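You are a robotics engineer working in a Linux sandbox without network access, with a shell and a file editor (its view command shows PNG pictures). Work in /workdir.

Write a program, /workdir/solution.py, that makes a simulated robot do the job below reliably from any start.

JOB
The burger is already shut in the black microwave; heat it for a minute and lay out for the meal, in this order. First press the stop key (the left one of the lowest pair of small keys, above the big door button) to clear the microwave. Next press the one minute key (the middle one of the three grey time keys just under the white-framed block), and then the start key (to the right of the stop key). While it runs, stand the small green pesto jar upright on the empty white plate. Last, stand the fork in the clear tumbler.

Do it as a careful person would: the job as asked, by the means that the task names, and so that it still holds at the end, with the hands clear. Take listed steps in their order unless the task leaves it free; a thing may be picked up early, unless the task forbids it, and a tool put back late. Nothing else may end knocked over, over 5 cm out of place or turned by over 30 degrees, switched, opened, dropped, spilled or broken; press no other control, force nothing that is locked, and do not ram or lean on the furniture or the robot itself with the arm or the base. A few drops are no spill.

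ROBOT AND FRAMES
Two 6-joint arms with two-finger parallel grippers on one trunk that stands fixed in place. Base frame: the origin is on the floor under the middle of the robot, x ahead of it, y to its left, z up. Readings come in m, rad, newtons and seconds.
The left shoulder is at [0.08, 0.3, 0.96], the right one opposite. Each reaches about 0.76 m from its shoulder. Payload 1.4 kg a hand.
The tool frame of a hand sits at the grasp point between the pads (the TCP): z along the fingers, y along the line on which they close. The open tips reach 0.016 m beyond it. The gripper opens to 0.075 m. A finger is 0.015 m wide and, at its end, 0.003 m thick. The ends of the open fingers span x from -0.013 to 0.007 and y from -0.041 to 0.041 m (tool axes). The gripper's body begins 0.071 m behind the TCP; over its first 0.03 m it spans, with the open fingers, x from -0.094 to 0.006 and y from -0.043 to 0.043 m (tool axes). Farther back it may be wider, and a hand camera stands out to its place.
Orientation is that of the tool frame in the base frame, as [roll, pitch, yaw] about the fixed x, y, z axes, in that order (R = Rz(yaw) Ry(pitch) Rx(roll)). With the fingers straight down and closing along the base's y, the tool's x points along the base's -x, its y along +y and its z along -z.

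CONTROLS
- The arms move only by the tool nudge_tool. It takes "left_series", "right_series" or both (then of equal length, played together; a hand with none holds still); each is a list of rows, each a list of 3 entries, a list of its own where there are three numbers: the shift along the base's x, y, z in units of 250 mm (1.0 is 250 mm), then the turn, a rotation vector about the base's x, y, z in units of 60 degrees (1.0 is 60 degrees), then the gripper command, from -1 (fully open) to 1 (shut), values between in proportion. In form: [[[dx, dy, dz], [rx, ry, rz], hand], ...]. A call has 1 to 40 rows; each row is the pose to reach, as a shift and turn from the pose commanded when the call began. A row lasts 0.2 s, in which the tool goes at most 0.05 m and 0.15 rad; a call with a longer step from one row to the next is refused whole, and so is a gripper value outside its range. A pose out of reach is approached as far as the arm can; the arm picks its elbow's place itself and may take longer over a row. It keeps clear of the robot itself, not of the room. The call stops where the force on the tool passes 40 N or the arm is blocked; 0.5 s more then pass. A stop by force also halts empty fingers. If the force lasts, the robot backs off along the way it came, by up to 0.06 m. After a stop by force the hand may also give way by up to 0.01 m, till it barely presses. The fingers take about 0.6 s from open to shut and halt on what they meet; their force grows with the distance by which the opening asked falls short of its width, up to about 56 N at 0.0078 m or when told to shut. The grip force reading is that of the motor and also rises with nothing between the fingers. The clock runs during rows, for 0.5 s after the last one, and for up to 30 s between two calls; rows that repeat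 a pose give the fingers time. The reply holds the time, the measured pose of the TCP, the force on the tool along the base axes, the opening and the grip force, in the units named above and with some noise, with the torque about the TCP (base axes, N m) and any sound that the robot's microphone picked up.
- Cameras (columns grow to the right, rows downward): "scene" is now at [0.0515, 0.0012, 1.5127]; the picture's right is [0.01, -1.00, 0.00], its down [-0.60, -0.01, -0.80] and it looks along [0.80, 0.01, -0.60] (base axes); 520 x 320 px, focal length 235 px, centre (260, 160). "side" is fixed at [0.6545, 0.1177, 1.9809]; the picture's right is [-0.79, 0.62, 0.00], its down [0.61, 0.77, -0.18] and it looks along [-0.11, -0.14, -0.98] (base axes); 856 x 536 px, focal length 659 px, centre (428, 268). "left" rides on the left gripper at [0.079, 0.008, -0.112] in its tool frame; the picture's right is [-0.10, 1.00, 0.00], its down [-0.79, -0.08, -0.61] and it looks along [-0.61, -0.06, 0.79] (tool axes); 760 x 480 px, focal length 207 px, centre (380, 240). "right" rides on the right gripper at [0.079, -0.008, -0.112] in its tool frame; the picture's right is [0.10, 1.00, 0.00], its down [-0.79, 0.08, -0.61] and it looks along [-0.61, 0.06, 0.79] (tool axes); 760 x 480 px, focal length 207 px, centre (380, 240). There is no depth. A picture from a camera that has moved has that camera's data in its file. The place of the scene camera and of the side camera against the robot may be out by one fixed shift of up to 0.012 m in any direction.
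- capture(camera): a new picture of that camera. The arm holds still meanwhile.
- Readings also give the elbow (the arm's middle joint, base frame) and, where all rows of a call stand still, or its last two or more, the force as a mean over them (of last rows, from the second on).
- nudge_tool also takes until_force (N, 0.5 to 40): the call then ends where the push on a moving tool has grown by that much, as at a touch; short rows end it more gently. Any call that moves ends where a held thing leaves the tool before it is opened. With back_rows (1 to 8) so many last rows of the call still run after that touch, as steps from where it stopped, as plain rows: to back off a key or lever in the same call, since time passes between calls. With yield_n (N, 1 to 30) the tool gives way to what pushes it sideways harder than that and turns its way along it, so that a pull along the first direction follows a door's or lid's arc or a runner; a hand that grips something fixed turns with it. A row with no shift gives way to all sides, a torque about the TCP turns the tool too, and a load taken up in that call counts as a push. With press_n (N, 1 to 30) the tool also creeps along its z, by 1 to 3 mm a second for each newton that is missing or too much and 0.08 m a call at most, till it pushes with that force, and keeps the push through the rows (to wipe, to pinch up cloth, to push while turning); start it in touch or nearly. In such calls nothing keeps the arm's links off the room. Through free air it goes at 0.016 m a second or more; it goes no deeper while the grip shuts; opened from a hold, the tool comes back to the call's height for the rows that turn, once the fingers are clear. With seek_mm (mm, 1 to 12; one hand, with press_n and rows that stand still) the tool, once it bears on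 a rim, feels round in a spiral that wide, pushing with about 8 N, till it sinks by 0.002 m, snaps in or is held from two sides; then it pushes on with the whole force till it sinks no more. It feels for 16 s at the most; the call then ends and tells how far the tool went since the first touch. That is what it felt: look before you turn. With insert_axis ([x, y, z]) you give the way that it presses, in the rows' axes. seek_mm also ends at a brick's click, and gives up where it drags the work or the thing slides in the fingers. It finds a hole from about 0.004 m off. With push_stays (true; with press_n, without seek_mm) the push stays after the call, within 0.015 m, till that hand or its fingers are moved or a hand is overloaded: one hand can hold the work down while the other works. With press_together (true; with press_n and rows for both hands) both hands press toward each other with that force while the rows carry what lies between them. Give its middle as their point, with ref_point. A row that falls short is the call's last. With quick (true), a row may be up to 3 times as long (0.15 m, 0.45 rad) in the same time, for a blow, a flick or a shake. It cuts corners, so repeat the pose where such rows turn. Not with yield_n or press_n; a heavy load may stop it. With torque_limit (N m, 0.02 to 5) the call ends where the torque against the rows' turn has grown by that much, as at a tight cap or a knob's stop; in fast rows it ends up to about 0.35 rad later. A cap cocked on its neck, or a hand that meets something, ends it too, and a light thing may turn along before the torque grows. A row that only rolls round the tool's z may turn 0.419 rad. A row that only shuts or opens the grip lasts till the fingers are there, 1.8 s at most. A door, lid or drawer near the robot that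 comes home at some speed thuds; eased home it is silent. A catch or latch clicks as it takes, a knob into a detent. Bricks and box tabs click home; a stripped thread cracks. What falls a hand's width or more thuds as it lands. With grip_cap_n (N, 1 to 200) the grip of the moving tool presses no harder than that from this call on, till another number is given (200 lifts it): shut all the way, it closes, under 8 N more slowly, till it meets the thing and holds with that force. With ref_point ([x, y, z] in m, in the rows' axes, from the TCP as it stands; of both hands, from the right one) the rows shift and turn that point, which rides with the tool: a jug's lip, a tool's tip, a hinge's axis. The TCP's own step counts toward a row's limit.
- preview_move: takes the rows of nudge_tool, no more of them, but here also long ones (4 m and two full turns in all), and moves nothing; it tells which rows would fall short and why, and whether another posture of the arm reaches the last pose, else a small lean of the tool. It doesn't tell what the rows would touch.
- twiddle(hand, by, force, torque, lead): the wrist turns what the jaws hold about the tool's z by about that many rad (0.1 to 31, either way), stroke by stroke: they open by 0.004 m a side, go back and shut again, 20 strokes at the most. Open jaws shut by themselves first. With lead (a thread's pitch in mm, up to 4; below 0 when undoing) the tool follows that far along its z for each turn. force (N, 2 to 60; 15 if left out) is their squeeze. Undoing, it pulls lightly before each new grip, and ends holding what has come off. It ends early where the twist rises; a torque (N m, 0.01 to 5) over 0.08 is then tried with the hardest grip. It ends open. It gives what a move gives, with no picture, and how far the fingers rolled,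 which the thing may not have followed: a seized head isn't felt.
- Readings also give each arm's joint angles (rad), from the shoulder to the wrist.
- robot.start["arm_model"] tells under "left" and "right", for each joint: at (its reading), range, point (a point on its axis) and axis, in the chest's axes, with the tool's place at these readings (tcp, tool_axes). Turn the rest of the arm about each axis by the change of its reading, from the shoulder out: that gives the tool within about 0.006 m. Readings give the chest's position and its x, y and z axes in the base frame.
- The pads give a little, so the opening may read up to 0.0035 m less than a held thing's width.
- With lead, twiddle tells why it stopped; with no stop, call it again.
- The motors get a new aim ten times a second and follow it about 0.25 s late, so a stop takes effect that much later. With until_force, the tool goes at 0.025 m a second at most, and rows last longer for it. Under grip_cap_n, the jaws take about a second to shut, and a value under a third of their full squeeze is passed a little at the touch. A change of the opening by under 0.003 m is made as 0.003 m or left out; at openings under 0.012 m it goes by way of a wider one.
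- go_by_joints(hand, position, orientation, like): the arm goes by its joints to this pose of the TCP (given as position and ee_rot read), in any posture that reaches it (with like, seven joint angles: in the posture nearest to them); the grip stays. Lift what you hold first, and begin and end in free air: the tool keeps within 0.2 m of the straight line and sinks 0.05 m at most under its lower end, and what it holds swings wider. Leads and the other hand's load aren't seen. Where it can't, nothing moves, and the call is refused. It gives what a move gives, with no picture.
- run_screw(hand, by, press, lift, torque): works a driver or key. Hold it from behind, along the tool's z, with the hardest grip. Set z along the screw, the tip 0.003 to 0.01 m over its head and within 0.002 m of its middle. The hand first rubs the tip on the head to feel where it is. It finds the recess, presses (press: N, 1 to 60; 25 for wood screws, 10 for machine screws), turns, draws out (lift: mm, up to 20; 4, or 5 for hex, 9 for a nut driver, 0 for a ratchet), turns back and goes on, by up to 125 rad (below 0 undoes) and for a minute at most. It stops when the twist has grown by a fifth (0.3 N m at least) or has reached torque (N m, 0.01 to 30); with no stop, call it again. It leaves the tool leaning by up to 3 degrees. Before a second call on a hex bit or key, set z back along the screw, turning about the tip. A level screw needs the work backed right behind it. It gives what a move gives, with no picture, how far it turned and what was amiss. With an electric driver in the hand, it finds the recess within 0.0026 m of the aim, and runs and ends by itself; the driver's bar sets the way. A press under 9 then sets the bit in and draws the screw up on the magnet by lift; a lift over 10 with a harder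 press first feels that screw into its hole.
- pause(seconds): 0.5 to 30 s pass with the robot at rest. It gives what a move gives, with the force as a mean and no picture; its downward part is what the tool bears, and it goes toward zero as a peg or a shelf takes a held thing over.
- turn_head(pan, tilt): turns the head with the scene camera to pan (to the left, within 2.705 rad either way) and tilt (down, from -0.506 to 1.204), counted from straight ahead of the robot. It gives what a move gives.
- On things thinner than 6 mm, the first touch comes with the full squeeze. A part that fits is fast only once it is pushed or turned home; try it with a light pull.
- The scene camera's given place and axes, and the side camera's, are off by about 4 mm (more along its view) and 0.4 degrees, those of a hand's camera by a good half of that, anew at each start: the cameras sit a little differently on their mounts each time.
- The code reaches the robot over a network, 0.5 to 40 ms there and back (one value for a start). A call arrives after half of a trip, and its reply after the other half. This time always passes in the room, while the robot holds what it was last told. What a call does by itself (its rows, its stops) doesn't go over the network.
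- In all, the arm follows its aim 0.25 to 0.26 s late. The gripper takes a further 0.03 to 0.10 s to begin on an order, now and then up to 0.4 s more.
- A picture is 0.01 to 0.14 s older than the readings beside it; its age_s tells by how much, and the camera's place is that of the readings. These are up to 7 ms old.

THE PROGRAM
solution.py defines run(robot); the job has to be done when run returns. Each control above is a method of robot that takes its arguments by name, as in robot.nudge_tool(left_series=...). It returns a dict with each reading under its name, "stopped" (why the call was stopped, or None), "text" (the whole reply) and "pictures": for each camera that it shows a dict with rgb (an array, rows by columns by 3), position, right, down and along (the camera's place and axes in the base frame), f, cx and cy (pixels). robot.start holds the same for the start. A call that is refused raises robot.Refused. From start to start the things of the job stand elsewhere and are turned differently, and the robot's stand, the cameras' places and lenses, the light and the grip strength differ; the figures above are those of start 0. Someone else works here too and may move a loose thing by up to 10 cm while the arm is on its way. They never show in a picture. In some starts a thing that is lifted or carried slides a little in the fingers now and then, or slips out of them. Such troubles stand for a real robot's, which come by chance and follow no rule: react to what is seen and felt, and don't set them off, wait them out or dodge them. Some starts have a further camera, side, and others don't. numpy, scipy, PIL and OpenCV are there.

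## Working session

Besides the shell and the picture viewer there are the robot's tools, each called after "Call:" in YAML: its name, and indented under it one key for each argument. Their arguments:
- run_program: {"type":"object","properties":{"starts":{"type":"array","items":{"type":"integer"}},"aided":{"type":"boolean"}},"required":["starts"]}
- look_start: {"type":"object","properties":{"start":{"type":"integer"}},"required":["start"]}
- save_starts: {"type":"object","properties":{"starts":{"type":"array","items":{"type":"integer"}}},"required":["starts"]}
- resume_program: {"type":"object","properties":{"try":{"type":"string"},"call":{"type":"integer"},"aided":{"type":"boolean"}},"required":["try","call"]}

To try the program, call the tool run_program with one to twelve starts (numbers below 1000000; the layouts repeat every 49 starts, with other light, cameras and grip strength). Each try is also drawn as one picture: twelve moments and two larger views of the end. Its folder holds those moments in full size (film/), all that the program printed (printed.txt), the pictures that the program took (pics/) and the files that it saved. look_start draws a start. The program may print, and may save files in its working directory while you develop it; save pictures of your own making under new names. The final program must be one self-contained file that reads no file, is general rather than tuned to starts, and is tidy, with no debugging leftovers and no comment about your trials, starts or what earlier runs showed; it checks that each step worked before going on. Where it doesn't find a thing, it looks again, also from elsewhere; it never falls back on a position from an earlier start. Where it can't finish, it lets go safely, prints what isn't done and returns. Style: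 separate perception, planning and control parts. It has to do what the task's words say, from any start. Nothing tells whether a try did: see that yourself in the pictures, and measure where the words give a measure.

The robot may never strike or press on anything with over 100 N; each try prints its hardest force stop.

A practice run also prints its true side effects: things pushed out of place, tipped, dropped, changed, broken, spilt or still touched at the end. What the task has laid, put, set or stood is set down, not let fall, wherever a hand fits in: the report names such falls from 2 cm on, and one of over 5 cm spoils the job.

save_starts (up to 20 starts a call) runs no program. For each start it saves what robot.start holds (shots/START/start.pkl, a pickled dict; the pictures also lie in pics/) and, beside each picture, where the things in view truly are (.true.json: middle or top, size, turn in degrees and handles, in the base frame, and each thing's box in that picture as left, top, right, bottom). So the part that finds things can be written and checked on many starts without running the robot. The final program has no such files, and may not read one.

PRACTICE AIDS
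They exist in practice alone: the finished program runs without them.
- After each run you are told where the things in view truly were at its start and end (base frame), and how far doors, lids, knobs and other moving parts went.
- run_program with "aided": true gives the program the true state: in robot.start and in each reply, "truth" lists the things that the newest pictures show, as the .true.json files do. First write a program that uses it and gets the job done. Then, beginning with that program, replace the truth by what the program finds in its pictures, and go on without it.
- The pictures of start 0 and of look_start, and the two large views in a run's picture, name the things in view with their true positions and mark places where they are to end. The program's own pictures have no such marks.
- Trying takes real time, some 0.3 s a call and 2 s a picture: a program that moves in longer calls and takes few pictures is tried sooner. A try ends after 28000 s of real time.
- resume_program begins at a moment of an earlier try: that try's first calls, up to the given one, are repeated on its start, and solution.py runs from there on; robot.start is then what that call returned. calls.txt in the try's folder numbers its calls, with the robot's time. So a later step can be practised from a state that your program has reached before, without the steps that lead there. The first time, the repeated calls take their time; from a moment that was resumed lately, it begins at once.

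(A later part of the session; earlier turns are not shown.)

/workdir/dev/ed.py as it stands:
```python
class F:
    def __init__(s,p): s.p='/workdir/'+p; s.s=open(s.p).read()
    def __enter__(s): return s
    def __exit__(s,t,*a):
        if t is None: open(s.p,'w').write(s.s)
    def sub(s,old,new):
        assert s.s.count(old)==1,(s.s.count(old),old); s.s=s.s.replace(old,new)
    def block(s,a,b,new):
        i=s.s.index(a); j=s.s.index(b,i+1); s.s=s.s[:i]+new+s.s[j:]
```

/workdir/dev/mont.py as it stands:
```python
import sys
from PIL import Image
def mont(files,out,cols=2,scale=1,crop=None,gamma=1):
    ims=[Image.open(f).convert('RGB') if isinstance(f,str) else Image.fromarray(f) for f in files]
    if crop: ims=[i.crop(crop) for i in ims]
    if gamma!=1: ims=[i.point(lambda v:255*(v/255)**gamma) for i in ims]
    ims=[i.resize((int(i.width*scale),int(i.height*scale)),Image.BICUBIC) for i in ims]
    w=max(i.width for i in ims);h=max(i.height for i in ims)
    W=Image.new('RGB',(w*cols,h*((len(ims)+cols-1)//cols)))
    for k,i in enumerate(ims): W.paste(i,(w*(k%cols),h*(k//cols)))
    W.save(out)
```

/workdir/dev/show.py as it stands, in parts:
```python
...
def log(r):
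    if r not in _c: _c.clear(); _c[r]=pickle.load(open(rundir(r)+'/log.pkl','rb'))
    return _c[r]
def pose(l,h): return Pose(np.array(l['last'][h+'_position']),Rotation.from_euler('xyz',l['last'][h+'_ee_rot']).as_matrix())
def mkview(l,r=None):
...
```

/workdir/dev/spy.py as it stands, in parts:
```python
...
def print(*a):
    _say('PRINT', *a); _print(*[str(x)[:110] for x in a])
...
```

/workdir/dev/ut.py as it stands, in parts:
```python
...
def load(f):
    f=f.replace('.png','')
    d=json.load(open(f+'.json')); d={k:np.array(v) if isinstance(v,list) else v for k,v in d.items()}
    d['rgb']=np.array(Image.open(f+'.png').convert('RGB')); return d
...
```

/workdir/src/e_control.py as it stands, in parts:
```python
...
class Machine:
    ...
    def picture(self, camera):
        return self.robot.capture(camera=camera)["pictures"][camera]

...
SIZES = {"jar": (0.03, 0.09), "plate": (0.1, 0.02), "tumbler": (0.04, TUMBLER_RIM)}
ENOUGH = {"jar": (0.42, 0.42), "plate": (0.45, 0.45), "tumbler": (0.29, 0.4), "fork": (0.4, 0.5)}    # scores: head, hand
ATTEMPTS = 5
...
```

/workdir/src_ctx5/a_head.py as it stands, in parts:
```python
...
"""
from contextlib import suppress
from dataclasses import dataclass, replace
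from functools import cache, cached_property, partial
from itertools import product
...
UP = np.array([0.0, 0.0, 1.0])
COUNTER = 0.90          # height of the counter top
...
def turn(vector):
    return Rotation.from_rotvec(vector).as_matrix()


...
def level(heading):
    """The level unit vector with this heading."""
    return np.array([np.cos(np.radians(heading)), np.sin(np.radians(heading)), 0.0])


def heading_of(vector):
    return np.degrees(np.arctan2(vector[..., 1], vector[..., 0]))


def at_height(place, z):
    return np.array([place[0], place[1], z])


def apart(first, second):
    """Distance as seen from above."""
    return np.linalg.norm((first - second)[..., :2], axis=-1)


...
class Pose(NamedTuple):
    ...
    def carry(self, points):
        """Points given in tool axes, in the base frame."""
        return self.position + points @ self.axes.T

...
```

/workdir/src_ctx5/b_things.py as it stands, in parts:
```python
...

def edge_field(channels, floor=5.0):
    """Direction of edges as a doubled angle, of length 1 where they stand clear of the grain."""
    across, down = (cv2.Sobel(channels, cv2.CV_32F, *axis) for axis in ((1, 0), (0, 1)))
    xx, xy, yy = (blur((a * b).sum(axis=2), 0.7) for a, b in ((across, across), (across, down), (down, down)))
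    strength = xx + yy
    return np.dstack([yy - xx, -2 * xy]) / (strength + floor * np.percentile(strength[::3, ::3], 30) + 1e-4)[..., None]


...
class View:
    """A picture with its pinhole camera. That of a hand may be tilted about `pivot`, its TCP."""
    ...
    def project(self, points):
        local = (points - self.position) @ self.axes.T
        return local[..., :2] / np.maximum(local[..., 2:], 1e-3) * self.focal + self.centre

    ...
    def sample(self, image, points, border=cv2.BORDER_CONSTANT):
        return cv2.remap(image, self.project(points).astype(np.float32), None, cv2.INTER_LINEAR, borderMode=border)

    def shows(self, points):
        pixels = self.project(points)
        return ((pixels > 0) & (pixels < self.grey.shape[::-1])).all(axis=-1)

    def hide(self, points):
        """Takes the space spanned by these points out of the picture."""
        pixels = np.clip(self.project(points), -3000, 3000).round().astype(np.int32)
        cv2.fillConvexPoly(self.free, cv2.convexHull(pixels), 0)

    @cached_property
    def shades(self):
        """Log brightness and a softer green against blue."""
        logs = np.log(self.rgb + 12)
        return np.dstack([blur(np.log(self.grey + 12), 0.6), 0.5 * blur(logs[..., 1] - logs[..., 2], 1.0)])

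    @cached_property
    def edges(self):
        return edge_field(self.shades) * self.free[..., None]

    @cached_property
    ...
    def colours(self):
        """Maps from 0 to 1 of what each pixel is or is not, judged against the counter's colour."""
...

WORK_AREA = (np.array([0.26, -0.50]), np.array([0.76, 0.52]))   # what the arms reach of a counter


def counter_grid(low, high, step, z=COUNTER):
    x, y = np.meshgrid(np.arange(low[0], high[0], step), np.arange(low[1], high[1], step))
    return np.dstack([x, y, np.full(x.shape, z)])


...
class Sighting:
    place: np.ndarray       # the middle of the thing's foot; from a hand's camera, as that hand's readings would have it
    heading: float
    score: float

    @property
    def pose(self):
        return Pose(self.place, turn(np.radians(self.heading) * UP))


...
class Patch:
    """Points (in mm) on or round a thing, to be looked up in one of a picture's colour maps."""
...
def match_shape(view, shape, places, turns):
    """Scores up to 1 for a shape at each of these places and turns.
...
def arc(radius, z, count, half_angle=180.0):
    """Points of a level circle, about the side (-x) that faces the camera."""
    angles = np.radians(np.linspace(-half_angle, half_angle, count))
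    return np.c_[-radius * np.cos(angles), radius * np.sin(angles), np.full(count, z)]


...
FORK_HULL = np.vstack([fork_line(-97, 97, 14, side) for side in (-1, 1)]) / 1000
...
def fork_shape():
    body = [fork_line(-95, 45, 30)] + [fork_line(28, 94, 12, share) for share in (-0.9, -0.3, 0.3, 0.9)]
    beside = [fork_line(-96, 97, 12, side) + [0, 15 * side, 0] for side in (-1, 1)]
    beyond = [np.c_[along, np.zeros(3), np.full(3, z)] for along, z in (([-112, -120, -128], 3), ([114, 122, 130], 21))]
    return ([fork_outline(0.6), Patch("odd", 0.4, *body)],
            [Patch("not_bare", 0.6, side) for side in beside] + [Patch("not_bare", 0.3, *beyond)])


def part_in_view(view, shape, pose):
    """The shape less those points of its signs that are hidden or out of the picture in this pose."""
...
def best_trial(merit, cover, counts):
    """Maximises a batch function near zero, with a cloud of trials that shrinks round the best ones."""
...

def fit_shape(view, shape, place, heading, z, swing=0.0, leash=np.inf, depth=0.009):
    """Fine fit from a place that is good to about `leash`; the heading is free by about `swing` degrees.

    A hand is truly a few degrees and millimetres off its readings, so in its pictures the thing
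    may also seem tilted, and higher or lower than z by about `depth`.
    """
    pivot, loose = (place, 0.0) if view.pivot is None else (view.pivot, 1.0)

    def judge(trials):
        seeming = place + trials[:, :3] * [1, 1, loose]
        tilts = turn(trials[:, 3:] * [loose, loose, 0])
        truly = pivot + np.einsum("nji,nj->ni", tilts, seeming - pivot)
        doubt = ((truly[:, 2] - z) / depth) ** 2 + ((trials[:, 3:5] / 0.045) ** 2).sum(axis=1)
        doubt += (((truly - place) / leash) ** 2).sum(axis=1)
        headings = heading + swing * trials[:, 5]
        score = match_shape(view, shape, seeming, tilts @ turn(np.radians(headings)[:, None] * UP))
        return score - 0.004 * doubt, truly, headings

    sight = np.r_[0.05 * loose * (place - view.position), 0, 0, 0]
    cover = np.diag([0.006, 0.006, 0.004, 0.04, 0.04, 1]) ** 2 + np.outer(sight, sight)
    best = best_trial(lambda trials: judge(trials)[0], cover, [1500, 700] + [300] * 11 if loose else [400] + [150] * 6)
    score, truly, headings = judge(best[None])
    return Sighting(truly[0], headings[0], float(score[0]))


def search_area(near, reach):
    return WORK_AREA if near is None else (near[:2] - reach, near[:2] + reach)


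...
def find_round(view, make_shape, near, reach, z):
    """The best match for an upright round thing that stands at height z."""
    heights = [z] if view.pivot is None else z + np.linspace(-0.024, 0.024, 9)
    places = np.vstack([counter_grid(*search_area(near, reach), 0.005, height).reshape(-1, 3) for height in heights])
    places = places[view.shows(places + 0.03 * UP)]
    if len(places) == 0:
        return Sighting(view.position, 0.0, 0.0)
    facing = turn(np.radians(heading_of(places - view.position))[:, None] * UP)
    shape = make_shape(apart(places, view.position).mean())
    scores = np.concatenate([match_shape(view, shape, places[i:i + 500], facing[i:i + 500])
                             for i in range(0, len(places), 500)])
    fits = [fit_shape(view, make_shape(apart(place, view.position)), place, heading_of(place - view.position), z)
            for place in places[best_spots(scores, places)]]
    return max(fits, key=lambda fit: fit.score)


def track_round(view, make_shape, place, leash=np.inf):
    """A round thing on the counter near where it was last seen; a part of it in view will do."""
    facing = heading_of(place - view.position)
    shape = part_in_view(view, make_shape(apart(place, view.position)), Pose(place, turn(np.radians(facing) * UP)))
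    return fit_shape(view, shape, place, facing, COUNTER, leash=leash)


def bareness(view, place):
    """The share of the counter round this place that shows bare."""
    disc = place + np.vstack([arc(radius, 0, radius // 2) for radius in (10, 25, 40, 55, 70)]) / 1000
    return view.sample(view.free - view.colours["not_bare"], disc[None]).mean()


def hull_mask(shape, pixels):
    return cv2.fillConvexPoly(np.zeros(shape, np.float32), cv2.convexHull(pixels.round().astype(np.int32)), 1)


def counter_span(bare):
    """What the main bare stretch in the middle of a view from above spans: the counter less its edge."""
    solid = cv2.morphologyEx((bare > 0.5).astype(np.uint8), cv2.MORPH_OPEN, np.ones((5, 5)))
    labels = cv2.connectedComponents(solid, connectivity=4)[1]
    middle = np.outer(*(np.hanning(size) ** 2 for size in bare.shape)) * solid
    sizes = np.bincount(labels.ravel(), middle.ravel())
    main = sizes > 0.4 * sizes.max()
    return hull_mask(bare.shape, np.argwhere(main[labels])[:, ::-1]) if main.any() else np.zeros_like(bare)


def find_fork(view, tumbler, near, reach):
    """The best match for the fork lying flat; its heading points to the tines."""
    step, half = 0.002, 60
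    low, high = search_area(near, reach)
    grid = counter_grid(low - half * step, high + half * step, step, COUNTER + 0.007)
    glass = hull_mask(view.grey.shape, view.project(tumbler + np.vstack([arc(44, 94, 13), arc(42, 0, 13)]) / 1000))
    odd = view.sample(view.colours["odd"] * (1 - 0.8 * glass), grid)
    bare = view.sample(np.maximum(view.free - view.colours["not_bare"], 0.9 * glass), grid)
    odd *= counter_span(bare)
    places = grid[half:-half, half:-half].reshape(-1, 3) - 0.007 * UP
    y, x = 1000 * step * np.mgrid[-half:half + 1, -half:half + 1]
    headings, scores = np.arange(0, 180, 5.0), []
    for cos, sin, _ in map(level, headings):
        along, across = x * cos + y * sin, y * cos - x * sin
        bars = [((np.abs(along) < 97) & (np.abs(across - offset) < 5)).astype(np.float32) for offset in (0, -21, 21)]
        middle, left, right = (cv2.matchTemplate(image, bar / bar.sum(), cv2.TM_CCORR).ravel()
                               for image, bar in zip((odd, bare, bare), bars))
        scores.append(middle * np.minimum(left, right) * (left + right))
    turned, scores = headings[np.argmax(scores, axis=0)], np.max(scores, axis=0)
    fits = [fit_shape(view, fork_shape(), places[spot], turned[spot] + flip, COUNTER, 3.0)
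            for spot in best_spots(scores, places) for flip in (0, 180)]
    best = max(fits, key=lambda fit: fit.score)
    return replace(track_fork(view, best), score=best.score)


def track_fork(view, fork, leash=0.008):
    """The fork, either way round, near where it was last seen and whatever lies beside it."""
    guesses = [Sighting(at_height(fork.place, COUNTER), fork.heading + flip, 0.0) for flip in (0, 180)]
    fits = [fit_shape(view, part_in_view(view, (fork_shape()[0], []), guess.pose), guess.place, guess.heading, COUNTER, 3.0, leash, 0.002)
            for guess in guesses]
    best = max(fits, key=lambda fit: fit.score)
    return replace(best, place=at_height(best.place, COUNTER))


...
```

View /workdir/m1.png

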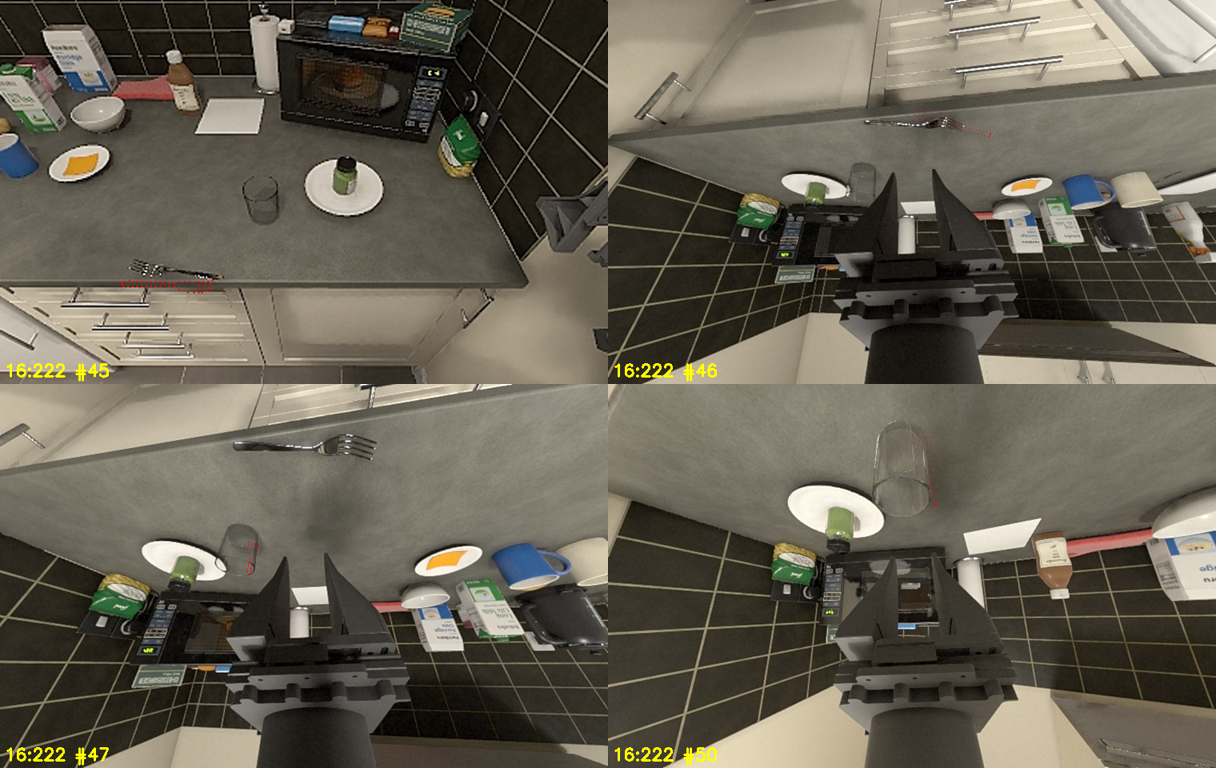

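```bash
cd /workdir/dev; python show.py 2 0.8 16:315 43m 44m 47m 55m
```

```text
(no output)
```

View /workdir/m1.png

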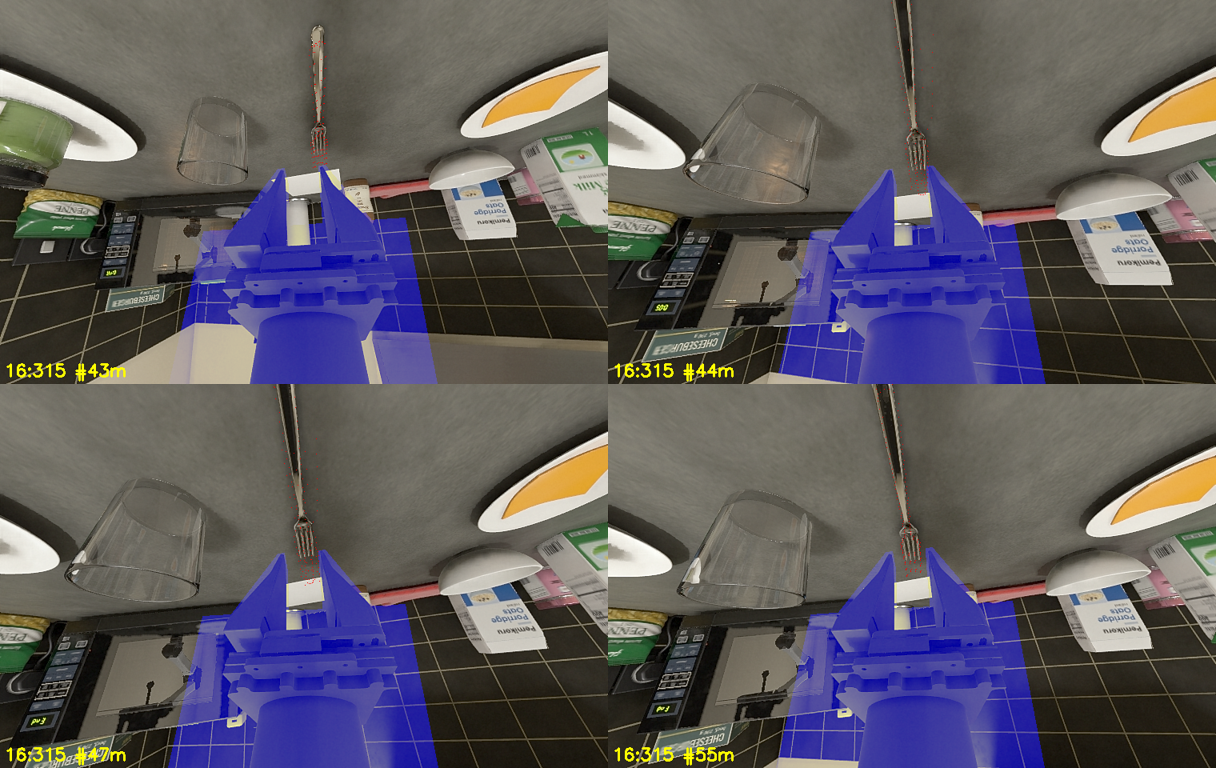

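```bash
cd /workdir; ls runs | cut -c1-3 | uniq -c | tr '\n' ' '; cd dev; ls; cat > /tmp/t.py <<'EOF'
import sys; sys.path[:0]=['/workdir/dev']
from show import *
from collections import Counter
for r in ('6:0','16:315'):
    try: L=log(r)
    except Exception as e: print(r,e); continue
    print(r,[(l['tag'],l['cam']) for l in L][-22:], list(L[-1].keys()), type(L[-1]['truth']))
EOF
python /tmp/t.py; ls ../runs | grep ^006 | tr '\n' ' '; sed -n 1,40p t_scene.py
```

```text
      1 004       1 005       4 006       1 007       3 008       2 009       3 010       6 011       2 012       8 013       8 014       8 015      12 016 base.py
core.py
disp.pkl
ed.py
exp_keys.py
kin.py
lg.sh
mont.py
o1.txt
o2.txt
panel.py
panelmean.npy
show.py
spy.py
sum.sh
t1.py
t_b.py
t_cal.py
t_disp.py
t_disp2.py
t_fcal.py
t_fore.py
t_ftr.py
t_fz.py
t_hand.py
t_held.py
t_held2.py
t_jz.py
t_key.py
t_key2.py
t_ov.py
t_ov2.py
t_pan2.py
t_panel.py
t_path.py
t_plan.py
t_pz.py
t_scene.py
t_shots.py
t_spare.py
tab.py
ut.py
vis.py
6:0 list index out of range
16:315 [('search/look', 'left'), ('follow_fork/look', 'left'), ('follow_fork/look', 'left'), ('search/look', 'left'), ('follow_fork/look', 'left'), ('follow_fork/look', 'left'), ('survey/look', 'scene'), ('take_fork/look', 'scene'), ('search/look', 'left'), ('follow_fork/look', 'left'), ('follow_fork/look', 'left'), ('search/look', 'left'), ('follow_fork/look', 'left'), ('follow_fork/look', 'left'), ('follow_fork/look', 'left'), ('check_hold/look', 'left'), ('place_fork/look', 'left'), ('check_hold/look', 'left'), ('glance/look', 'scene'), ('glance/look', 'scene'), ('fork_in_tumbler/look', 'left'), ('finish/look', 'scene')] ['tag', 'cam', 'pic', 'truth', 'last', 'line', 'load', 'seen'] <class 'dict'>
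006_start1 006_start18 006_start33 006_start4 import os,sys,pickle,time,json,glob
src=open('../src/a_head.py').read()+open('../src/b_things.py').read()+open('../src/c_panel.py').read()
src=src.replace("    return Sighting(truly[0], headings[0], float(score[0]))","    r=Sighting(truly[0], headings[0], float(score[0])); r.seem=place+best[:3]*[1,1,loose]; r.tilt=turn(best[3:]*[loose,loose,0]); return r")
exec(src)
np.set_printoptions(precision=1,suppress=True,linewidth=200)
def truth(s):
    t={}
    for f in glob.glob(f'../shots/{s}/pics/*.true.json'):
        for x in json.load(open(f))['things']: t[x['name']]=x
    return t
def report(v,T,near=False):
    out=''
    for n,f in (('green pesto jar',jar_shape),('side plate',plate_shape),('tumbler',tumbler_shape),('fork',None)):
        if n not in T: out+=' | --'.ljust(28); continue
        t=time.time(); c=np.array(T[n]['centre']); nr=c if near else None
        r=find_round(v,f,nr) if f else find_fork(v,np.r_[T['tumbler']['centre'][:2],.9] if 'tumbler' in T else np.zeros(3),nr)
        e=(r.place-c)[:2]*1000
        out+=' | %.2f %4.0f %4.0f%s'%(r.score,*e,'' if f else ' %4.0f'%((r.heading-T[n]['yaw']+180)%360-180))+('!' if np.hypot(*e)>30 else ' ')+'%.1fs'%(time.time()-t)
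    return out
if __name__=='__main__':
  for s in (1,4,18,33):
    L=pickle.load(open(f'../runs/006_start{s}/log.pkl','rb'))
    T={x['name']:x for l in L for x in (l['truth'] or [])}
    for l in L:
        if l['cam']=='scene': print(s,l['tag'].ljust(12),report(View(l['pic']),T))
def mkview(l):
    if l['cam']=='scene': return View(l['pic'])
    h=l['cam']; r=l['last']
    return hand_view(l['pic'],np.array(r[h+'_position']),Rotation.from_euler('xyz',r[h+'_ee_rot']).as_matrix(),r[h+'_gripper_width'])
def overlay(v,shape,r,size=200,scale=2):
    signs,faults=shape
    R=turn(np.radians(r.heading)*UP); P=np.vstack([c.points for c in signs if isinstance(c,Cue)])@R.T
    if hasattr(r,'seem'): px=v.project(P@r.tilt.T+r.seem)
    else: px=v.project(P+r.place)
    c=px.mean(0); M=np.array([[scale,0,size*scale/2-c[0]*scale],[0,scale,size*scale/2-c[1]*scale]])
    im=cv2.warpAffine((255*(v.rgb/255)**.6).astype(np.uint8),M,(int(size*scale),)*2,flags=cv2.INTER_CUBIC)
    for p in px*scale+M[:,2]: cv2.circle(im,tuple(p.round().astype(int)),1,(255,0,0),-1)
    return im
```

```bash
cd /workdir/dev; cat > mk_fork.py <<'EOF'
from show import *
import re
D=[]
for d in sorted(glob.glob('/workdir/runs/0*_start*')):
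    n,s=int(d.split('/')[-1][:3]),d.split('start')[-1]
    if n<11: continue
    r='%d:%s'%(n,s)
    try: L=log(r)
    except Exception: continue
    for i,l in enumerate(L):
        t=l['tag'].split('/')[0]; T=l['truth']
        if 'fork' not in T or T['fork']['centre'][2]>.915: continue
        if (t in('search','follow_fork') and l['cam']=='left') or (t=='take_fork' and l['cam']=='scene'):
            v=mkview(l,r); D.append(dict(id='%s#%d'%(r,i),tag=t,pic=dict(rgb=v.rgb.astype(np.uint8),position=v.position,right=v.axes[0],down=v.axes[1],along=v.axes[2],f=v.focal,cx=v.centre[0]+.5,cy=v.centre[1]+.5),free=v.free.astype(np.uint8),pivot=v.pivot,fork=T['fork'],tumbler=at_height(T['tumbler']['centre'],.9)))
for s in range(60):
    st=pickle.load(open(f'/workdir/shots/{s}/start.pkl','rb')); import json
    T={x['name']:x for f in glob.glob(f'/workdir/shots/{s}/pics/*.true.json') for x in json.load(open(f))['things']}
    if 'fork' not in T or 'tumbler' not in T: continue
    v=mkview(dict(cam='scene',pic=st['pictures']['scene'],last=st)); f=T['fork']
    P=Sighting(at_height(f['centre'],.9),f['yaw'],0).pose.carry(FORK_HULL)
    if v.sample(v.free,P[None]).mean()>.95: D.append(dict(id='s%d'%s,tag='take_fork',pic=st['pictures']['scene'],free=v.free.astype(np.uint8),pivot=None,fork=f,tumbler=at_height(T['tumbler']['centre'],.9)))
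pickle.dump(D,open('fork.pkl','wb')); from collections import Counter; print(Counter(d['tag'] for d in D))
EOF
python mk_fork.py
cat > t_ff.py <<'EOF'
import sys,pickle,glob,time,os
import numpy as np
exec(''.join(open(f).read() for f in sorted(glob.glob(os.environ.get('SRC','/workdir/src')+'/*.py'))))
D=pickle.load(open('/workdir/dev/fork.pkl','rb'))
def mk(d):
    v=View(d['pic'],d['pivot']); v.free=d['free'].astype(np.float32); return v
def one(d):
    v=mk(d); c=at_height(d['fork']['centre'],.9); t=time.time()
    near=None if d['pivot'] is None else c+[.03,-.03,0]
    r=find_fork(v,d['tumbler'],near,.16); e=1000*apart(r.place,c); h=(r.heading-d['fork']['yaw']+180)%360-180
    t=time.time()-t
    v=mk(d); v.hide(Sighting(c,d['fork']['yaw'],0).pose.carry(FORK_HULL*[1.3,4,1]+[0,0,0]))   # with the fork hidden: false scores
    f=find_fork(v,d['tumbler'],near,.16)
    return d['id'],d['pivot'] is None,r.score,e,h,f.score if apart(f.place,c)>.05 else 0,t
if __name__=='__main__':
    from multiprocessing import Pool
    R=Pool(2).map(one,[d for d in D if d['tag']!='follow_fork'])
    for head in (True,False):
        Q=[r for r in R if r[1]==head]; ok=[r for r in Q if r[3]<45 and min(abs(r[4]),180-abs(r[4]))<12]
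        print('head' if head else 'hand',len(ok),'/',len(Q),'flipped',sum(abs(r[4])>90 for r in ok),'true',np.percentile([r[2] for r in ok],[0,5,20,50]).round(2),'false',np.percentile([r[5] for r in Q],[50,80,95,100]).round(2),'t %.2f'%np.mean([r[6] for r in Q]))
        print(' bad:',' '.join('%s %.2f/%.0f/%.0f'%(r[0],*r[2:5]) for r in Q if r not in ok))
        print(' low:',' '.join('%s %.2f'%(r[0],r[2]) for r in sorted(ok,key=lambda r:r[2])[:6]),' high false:',' '.join('%s %.2f'%(r[0],r[5]) for r in sorted(Q,key=lambda r:-r[5])[:5]))
EOF
OMP_NUM_THREADS=1 python t_ff.py
```

```text
Counter({'follow_fork': 120, 'search': 89, 'take_fork': 75})
head 69 / 75 flipped 4 true [0.39 0.47 0.54 0.6 ] false [0.42 0.59 0.65 0.78] t 0.75
 bad: 11:18#42 0.59/514/-20 11:48#60 0.40/67/2 13:100#35 0.40/67/-168 16:222#49 0.51/306/104 16:316#37 0.65/427/-45 s4 0.42/250/100
 low: 13:124#29 0.39 s27 0.40 16:222#45 0.43 s41 0.45 s1 0.49 s51 0.50  high false: 13:124#29 0.78 11:48#47 0.67 15:203#37 0.67 16:318#37 0.66 16:214#39 0.65
hand 85 / 89 flipped 0 true [0.46 0.55 0.68 0.79] false [0.42 0.53 0.59 0.64] t 0.84
 bad: 11:18#43 0.37/355/133 16:222#46 0.43/106/158 16:222#50 0.36/238/-88 16:316#38 0.17/215/-19
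 low: 11:2#118 0.46 11:2#137 0.50 11:2#109 0.51 11:2#100 0.53 11:2#126 0.55 13:124#30 0.55  high false: 15:201#43 0.64 15:202#39 0.60 11:2#112 0.60 11:48#54 0.60 11:48#48 0.59
```

```bash
cd /workdir/dev; cat > t_ffv.py <<'EOF'
from t_ff import *
from mont import mont
ims=[]
for a in sys.argv[1:]:
    d=next(d for d in D if d['id']==a.rstrip('h')); v=mk(d); c=at_height(d['fork']['centre'],.9)
    if a.endswith('h'): v.hide(Sighting(c,d['fork']['yaw'],0).pose.carry(FORK_HULL*[1.3,4,1]))
    r=find_fork(v,d['tumbler'],None if d['pivot'] is None else c+[.03,-.03,0],.16)
    im=(255*(v.rgb/255)**.75).astype(np.uint8); im[v.free<.5,2]=160
    for q in v.project(r.pose.carry(FORK_HULL)): cv2.circle(im,tuple(q.round().astype(int)),1,(255,0,0),-1)
    if d['pivot'] is None: im=cv2.resize(im[40:290,60:456],(760,480),interpolation=cv2.INTER_CUBIC)
    cv2.putText(im,a+' %.2f'%r.score,(5,470),0,1,(255,255,0),2); ims.append(im)
mont(ims,'/workdir/m1.png',3,.55)
EOF
python t_ffv.py 16:316#37 13:124#29h 15:203#37h 16:318#37h 16:222#49 13:100#35 13:124#29 15:201#43h 16:316#38
```

```text
(no output)
```

View /workdir/m1.png

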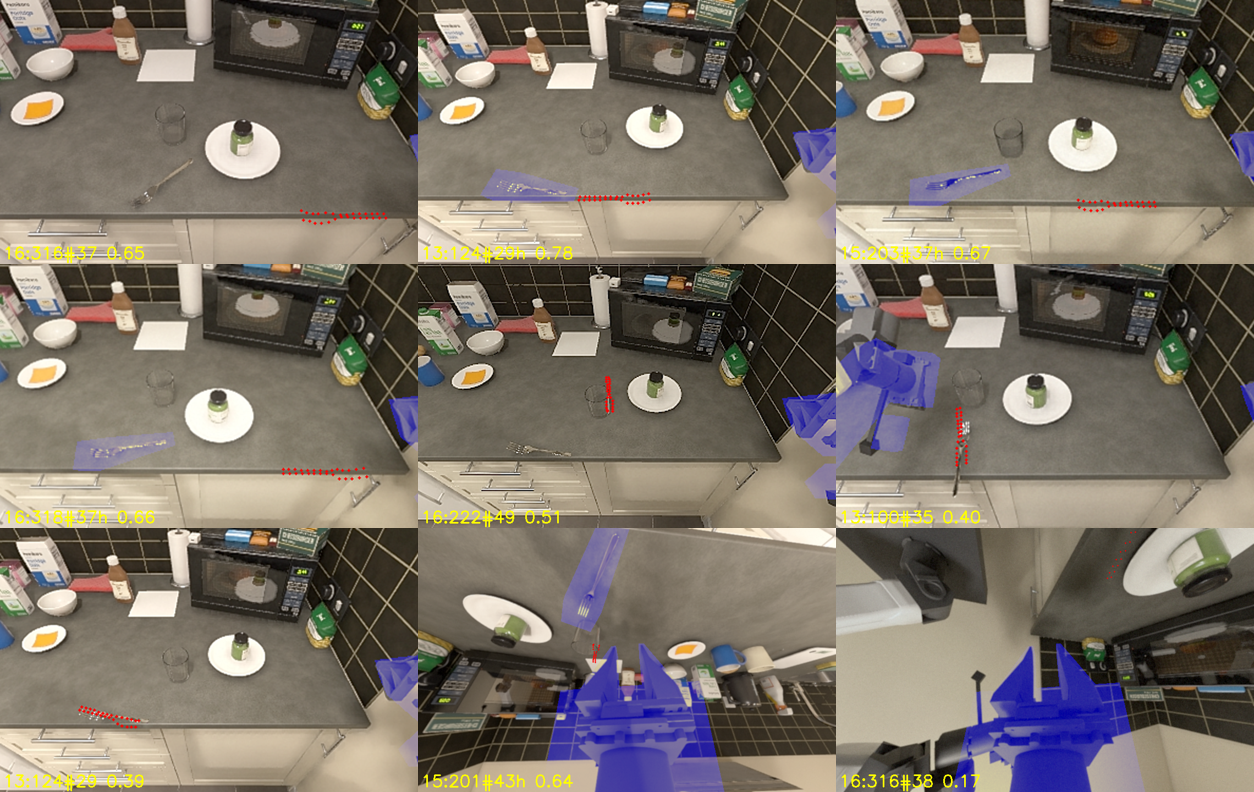

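```bash
cd /workdir; cat > /tmp/e3.py <<'EOF'
from ed import F
with F('src/a_head.py') as f:
    f.sub('from contextlib import suppress\n','from contextlib import suppress\nfrom copy import copy\n')
with F('src/b_things.py') as f:
    f.sub('''        cv2.fillConvexPoly(self.free, cv2.convexHull(pixels), 0)

''','''        cv2.fillConvexPoly(self.free, cv2.convexHull(pixels), 0)

    def covered_by(self, points):
        return hull_mask(self.grey.shape, np.clip(self.project(points), -3000, 3000))

    def within(self, mask):
        """The same view with its edges and colours cut down to this part of the picture."""
        part = copy(self)
        part.edges, part.colours = self.edges * mask[..., None], {name: image * mask for name, image in self.colours.items()}
        return part

''')
    f.sub('''        pixels = np.clip(self.project(points), -3000, 3000).round().astype(np.int32)
        cv2.fillConvexPoly(self.free, cv2.convexHull(pixels), 0)
''','''        self.free *= 1 - self.covered_by(points)
''')
    f.sub('''def hull_mask(shape, pixels):
    return cv2.fillConvexPoly(np.zeros(shape, np.float32), cv2.convexHull(pixels.round().astype(np.int32)), 1)


''','')
    f.sub('''def edge_field(''','''def hull_mask(shape, pixels):
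    return cv2.fillConvexPoly(np.zeros(shape, np.float32), cv2.convexHull(pixels.round().astype(np.int32)), 1)


def edge_field(''')
    f.block('def counter_span(bare):','    places = grid[half:-half','''def open_counter(view, grid, tumbler):
    """The part of the picture that shows the counter top, less its edge and the tumbler."""
    bare = view.sample(view.free - view.colours["not_bare"], grid)
    solid = cv2.morphologyEx((bare > 0.5).astype(np.uint8), cv2.MORPH_OPEN, np.ones((5, 5)))
    labels = cv2.connectedComponents(solid, connectivity=4)[1]
    sizes = np.bincount(labels.ravel(), (np.outer(*(np.hanning(size) ** 2 for size in bare.shape)) * solid).ravel())
    inner = cv2.erode((sizes > 0.4 * sizes.max())[labels].astype(np.uint8), np.ones((5, 5))) > 0
    if not inner.any():
        return np.zeros_like(view.free)
    margin = 5 if view.pivot is None else 5 + 50 * apart(tumbler, view.pivot)
    glass = tumbler + np.vstack([arc(39 + margin, 92 + margin, 13), arc(36 + margin, -margin, 13)]) / 1000
    return view.covered_by(grid[inner]) * (1 - view.covered_by(glass))


def find_fork(view, tumbler, near, reach):
    """The best match for the fork lying flat; its heading points to the tines."""
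    step, half = 0.002, 60
    low, high = search_area(near, reach)
    grid = counter_grid(low - half * step, high + half * step, step, COUNTER + 0.007)
    counter = view.within(open_counter(view, grid, tumbler))
    odd, bare = view.sample(counter.colours["odd"], grid), 1 - view.sample(counter.colours["not_bare"], grid)
''')
    f.sub('fits = [fit_shape(view, fork_shape(), places[spot]','fits = [fit_shape(counter, fork_shape(), places[spot]')
    f.sub('Patch("not_bare", 0.3, *beyond)','Patch("not_bare", 0.5, *beyond)')
EOF
PYTHONPATH=dev python /tmp/e3.py; cd dev; OMP_NUM_THREADS=1 python t_ff.py
```

```text
head 69 / 75 flipped 4 true [0.45 0.51 0.56 0.63] false [0.47 0.57 0.61 0.65] t 0.70
 bad: 16:316#37 0.64/426/-45 s15 0.39/641/-30 s27 0.37/653/-93 s30 0.49/625/-81 s32 0.62/642/158 s44 0.50/687/27
 low: s41 0.45 13:100#35 0.46 s1 0.49 16:311#38 0.50 s51 0.52 16:317#38 0.53  high false: 16:214#39 0.65 s33 0.65 16:316#37 0.64 s32 0.62 s17 0.61
hand 86 / 89 flipped 1 true [0.54 0.65 0.7  0.8 ] false [0.3  0.38 0.46 0.53] t 0.76
 bad: 11:18#43 0.21/363/139 16:222#50 0.22/267/-91 16:316#38 0.15/254/-10
 low: 11:2#137 0.54 11:2#138 0.62 11:2#134 0.62 11:2#120 0.64 11:2#126 0.65 11:2#109 0.65  high false: 16:315#42 0.53 16:315#39 0.52 13:100#30 0.50 11:18#44 0.48 11:2#114 0.46
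```

```bash
cd /workdir/dev; cat > /tmp/t.py <<'EOF'
import sys; sys.path[:0]=['/workdir/dev']
from t_ff import *
from mont import mont
ims=[]
for a in ('16:316#37','s32','s44','s15','16:214#39','s33'):
    d=next(d for d in D if d['id']==a); v=mk(d)
    grid=counter_grid(WORK_AREA[0]-.12,WORK_AREA[1]+.12,.002,.907); m=open_counter(v,grid,d['tumbler'])
    im=(255*(v.rgb/255)**.75).astype(np.uint8); im[m<.5,2]=200; im[(v.colours['not_bare']<.5),0]=160
    r=find_fork(v,d['tumbler'],None,.16)
    for q in v.project(r.pose.carry(FORK_HULL)): cv2.circle(im,tuple(q.round().astype(int)),1,(0,255,0),-1)
    ims.append(im)
mont(ims,'/workdir/m1.png',3,.85)
EOF
python /tmp/t.py
```

```text
(no output)
```

View /workdir/m1.png

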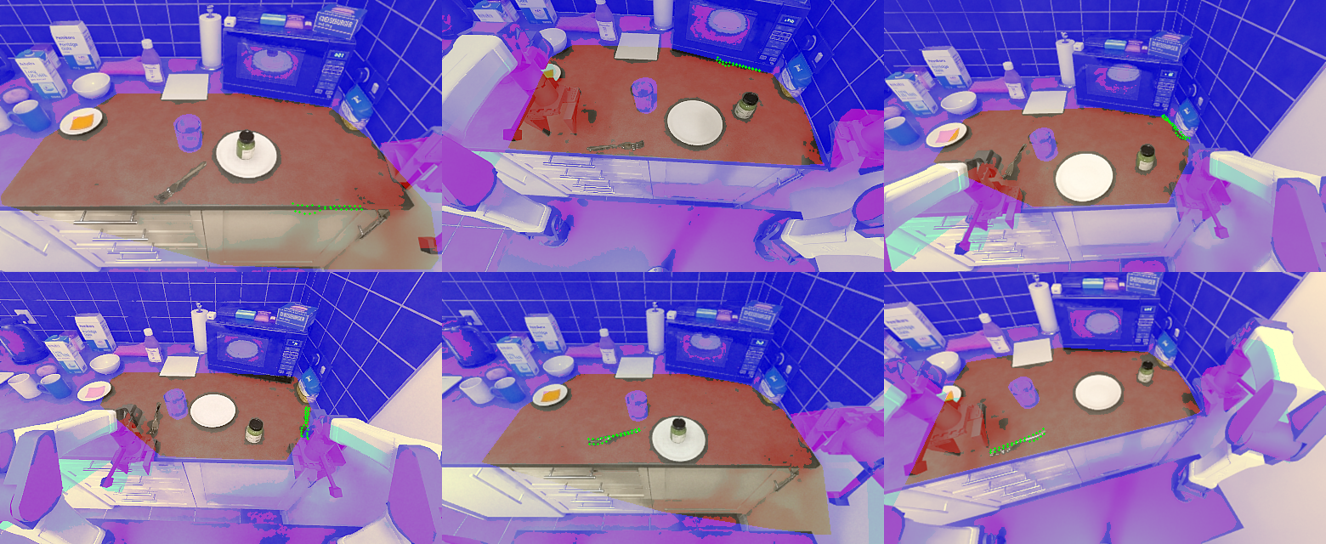

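```bash
cd /workdir; cat > /tmp/e4.py <<'EOF'
from ed import F
with F('src/b_things.py') as f:
    f.sub('''    """The part of the picture that shows the counter top, less its edge and the tumbler."""''','''    """The part of the picture that lies behind the counter's front edge, less the tumbler."""''')
    f.sub('''    inner = cv2.erode((sizes > 0.4 * sizes.max())[labels].astype(np.uint8), np.ones((5, 5))) > 0
''','''    main = cv2.erode((sizes > 0.4 * sizes.max())[labels].astype(np.uint8), np.ones((5, 5))) > 0
    inner = np.maximum.accumulate(main, axis=1) & view.shows(grid)
''')
    f.sub('''    low, high = search_area(near, reach)
    grid = counter_grid(low - half''','''    low, high = search_area(near, reach, LEFT_AREA)
    grid = counter_grid(low - half''')
    f.sub('''def search_area(near, reach):
    return WORK_AREA if near''','''def search_area(near, reach, whole=WORK_AREA):
    return whole if near''')
    f.sub('''# what the arms reach of a counter
''','''# what the arms reach of a counter
LEFT_AREA = (np.array([0.26, -0.10]), np.array([0.70, 0.52]))   # where the left hand can take a flat thing
''')
EOF
PYTHONPATH=dev python /tmp/e4.py; cd dev; OMP_NUM_THREADS=1 python t_ff.py
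```

```text
head 75 / 75 flipped 6 true [0.38 0.5  0.56 0.62] false [0.28 0.38 0.5  0.61] t 0.49
 bad: 
 low: s27 0.38 s41 0.45 13:100#35 0.46 s1 0.49 16:311#38 0.50 s51 0.52  high false: s17 0.61 s35 0.54 13:99#43 0.52 s41 0.51 s1 0.49
hand 86 / 89 flipped 1 true [0.54 0.65 0.7  0.8 ] false [0.32 0.38 0.47 0.53] t 0.75
 bad: 11:18#43 0.21/363/139 16:222#50 0.24/278/-94 16:316#38 0.36/226/-9
 low: 11:2#137 0.54 11:2#138 0.62 11:2#134 0.62 11:2#120 0.64 11:2#126 0.65 11:2#109 0.65  high false: 16:315#42 0.53 16:315#39 0.52 13:100#30 0.48 11:18#44 0.48 11:2#114 0.47
```

```bash
cd /workdir; sed -i 's/"fork": (0.4, 0.5)}/"fork": (0.4, 0.55)}/' src/e_control.py; cd dev; cat > t_ft.py <<'EOF'
from t_ff import *
seqs=[]
for i,d in enumerate(D):
    if d['tag']=='search': cur=[d]; seqs.append(cur)
    elif d['tag']=='follow_fork': cur.append(d)
seqs=[s for s in seqs if len(s)>1]
def run(s):
    c=at_height(s[0]['fork']['centre'],.9); f=find_fork(mk(s[0]),s[0]['tumbler'],c+[.02,-.02,0],.16); out=[]
    for d,leash in zip(s[1:],(.01,.006,.002)):
        t=time.time(); f=track_fork(mk(d),f,leash); c=at_height(d['fork']['centre'],.9)
        e=1000*(f.place-c); h=(f.heading-d['fork']['yaw']+180)%360-180
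        out.append((d['id'],f.score,e@level(d['fork']['yaw']),e@level(d['fork']['yaw']+90),h,np.degrees(getattr(f,'tilt',np.zeros(3)))[:2],time.time()-t))
    return out
if __name__=='__main__':
    from multiprocessing import Pool
    R=Pool(2).map(run,seqs)
    for k in range(3):
        Q=[r[k] for r in R if len(r)>k]; print(k,len(Q),'score',np.percentile([q[1] for q in Q],[0,5,20,50]).round(2),'along',np.percentile([abs(q[2]) for q in Q],[50,90,100]).round(),'across',np.percentile([abs(q[3]) for q in Q],[50,90,100]).round(),'t%.2f'%np.mean([q[6] for q in Q]))
    for r in R:
        if any(q[1]<.76 or abs(q[4])>15 for q in r) or 'v' in sys.argv: print(r[0][0],' | '.join('%.2f %.0f %.0f h%.0f t%s'%(*q[1:5],q[5].round(0)) for q in r))
EOF
OMP_NUM_THREADS=1 python t_ft.py
```

```text
0 42 score [0.68 0.75 0.82 0.86] along [ 4. 11. 16.] across [ 4.  8. 14.] t0.23
1 41 score [0.48 0.53 0.83 0.88] along [ 3.  8. 39.] across [ 2.  5. 16.] t0.22
2 37 score [0.33 0.78 0.87 0.88] along [ 2.  7. 19.] across [ 2.  5. 81.] t0.22
15:201#40 0.77 3 4 h-1 t[0. 0.] | 0.87 -1 8 h-2 t[0. 0.] | 0.33 -19 81 h-3 t[0. 0.]
16:313#39 0.68 5 -8 h2 t[0. 0.]
16:313#41 0.69 -4 -14 h4 t[0. 0.] | 0.71 2 -7 h3 t[0. 0.] | 0.78 3 -5 h5 t[0. 0.]
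16:315#40 0.84 4 -11 h-5 t[0. 0.] | 0.53 -39 -16 h-12 t[0. 0.]
16:315#43 0.84 3 -13 h-5 t[0. 0.] | 0.48 -3 -3 h173 t[0. 0.]
16:315#46 0.84 5 -8 h-5 t[0. 0.] | 0.53 6 -3 h174 t[0. 0.]
16:315#51 0.79 5 -14 h-6 t[0. 0.] | 0.55 5 -9 h172 t[0. 0.]
16:315#54 0.75 9 -7 h-6 t[0. 0.] | 0.74 -3 -5 h-6 t[0. 0.] | 0.79 1 -2 h-6 t[0. 0.]
```

```bash
cd /workdir; cat > /tmp/e5.py <<'EOF'
from ed import F
with F('src/b_things.py') as f:
    f.sub('''    heading: float
    score: float

    @property
    def pose(self):
        return Pose(self.place, turn(''','''    heading: float
    score: float = 0.0
    tilt: tuple = (0.0, 0.0, 0.0)   # of the room as that camera sees it

    @property
    def pose(self):
        return Pose(self.place, turn(''')
    f.block('def fit_shape(','def search_area(','''def fit_shape(view, shape, guess, z, swing=0.0, leash=np.inf, depth=0.009):
    """Fine fit from a guess whose place is good to about `leash` and whose heading to about `swing` degrees.

    A hand is truly a few degrees and millimetres off its readings, so in its pictures the thing
    may also seem tilted, and higher or lower than z by about `depth`.
    """
    pivot, loose = (guess.place, 0.0) if view.pivot is None else (view.pivot, 1.0)

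    def judge(trials):
        tilts = guess.tilt + trials[:, 3:] * [loose, loose, 0]
        turns, places, headings = turn(tilts), guess.place + trials[:, :3] * [1, 1, loose], guess.heading + swing * trials[:, 5]
        if leash < np.inf:
            truly, seeming = places, pivot + np.einsum("nij,nj->ni", turns, places - pivot)
        else:
            truly, seeming = pivot + np.einsum("nji,nj->ni", turns, places - pivot), places
        doubt = ((truly[:, 2] - z) / depth) ** 2 + ((tilts / 0.045) ** 2 + ((truly - guess.place) / leash) ** 2).sum(axis=1)
        score = match_shape(view, shape, seeming, turns @ turn(np.radians(headings)[:, None] * UP))
        return truly, headings, score - 0.004 * doubt, tilts

    sight = np.r_[0.05 * loose * (guess.place - view.position), 0, 0, 0] * (leash == np.inf)
    cover = np.diag([0.006, 0.006, 0.004, 0.04, 0.04, 1]) ** 2 + np.outer(sight, sight)
    best = best_trial(lambda trials: judge(trials)[2], cover, [1500, 700] + [300] * 11 if loose else [400] + [150] * 6)
    return Sighting(*(part[0] for part in judge(best[None])))


''')
    f.sub('return Sighting(view.position, 0.0, 0.0)','return Sighting(view.position, 0.0)')
    f.sub('make_shape(apart(place, view.position)), place, heading_of(place - view.position), z)','make_shape(apart(place, view.position)), Sighting(place, heading_of(place - view.position)), z)')
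    f.block('def track_round(','def bareness(','''def track_round(view, make_shape, place, leash=np.inf):
    """A round thing on the counter near where it was last seen; a part of it in view will do."""
    guess = Sighting(place, heading_of(place - view.position))
    return fit_shape(view, part_in_view(view, make_shape(apart(place, view.position)), guess.pose), guess, COUNTER, leash=leash)


''')
    f.sub('fork_shape(), places[spot], turned[spot] + flip, COUNTER, 3.0)','fork_shape(), Sighting(places[spot], turned[spot] + flip), COUNTER, 3.0)')
    f.sub('Sighting(at_height(fork.place, COUNTER), fork.heading + flip, 0.0) for','replace(fork, place=at_height(fork.place, COUNTER), heading=fork.heading + flip) for')
    f.sub('guess.pose), guess.place, guess.heading, COUNTER, 3.0, leash, 0.002)\n            for','guess.pose), guess, COUNTER, 3.0, leash, 0.002)\n            for')
EOF
cp -r src /tmp/src_a; PYTHONPATH=dev python /tmp/e5.py; cd dev; OMP_NUM_THREADS=1 python t_ft.py
```

```text
0 42 score [0.68 0.76 0.82 0.86] along [ 4. 12. 19.] across [ 4.  8. 14.] t0.21
1 41 score [0.48 0.54 0.83 0.88] along [ 3.  8. 43.] across [ 2.  5. 18.] t0.21
2 37 score [0.34 0.78 0.86 0.88] along [ 2.  7. 19.] across [ 2.  5. 81.] t0.20
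15:201#40 0.76 4 4 h-1 t[0. 3.] | 0.87 -1 8 h-2 t[0. 2.] | 0.34 -19 81 h-3 t[-1. -1.]
16:313#39 0.68 5 -8 h2 t[-1.  0.]
16:313#41 0.69 -4 -14 h4 t[2. 2.] | 0.71 2 -7 h3 t[-1.  1.] | 0.78 3 -5 h5 t[4. 2.]
16:315#40 0.84 4 -11 h-5 t[2. 9.] | 0.54 -43 -18 h169 t[2. 5.]
16:315#43 0.84 3 -14 h-5 t[3. 7.] | 0.48 -3 -3 h173 t[3. 1.]
16:315#46 0.84 6 -8 h-5 t[2. 9.] | 0.53 6 -4 h174 t[1. 3.]
16:315#51 0.80 10 -10 h-6 t[ 2. 10.] | 0.55 6 -8 h172 t[1. 2.]
16:315#54 0.78 8 -8 h-6 t[3. 9.] | 0.74 -4 -5 h-6 t[ 3. 10.] | 0.78 1 -2 h-6 t[3. 9.]
```

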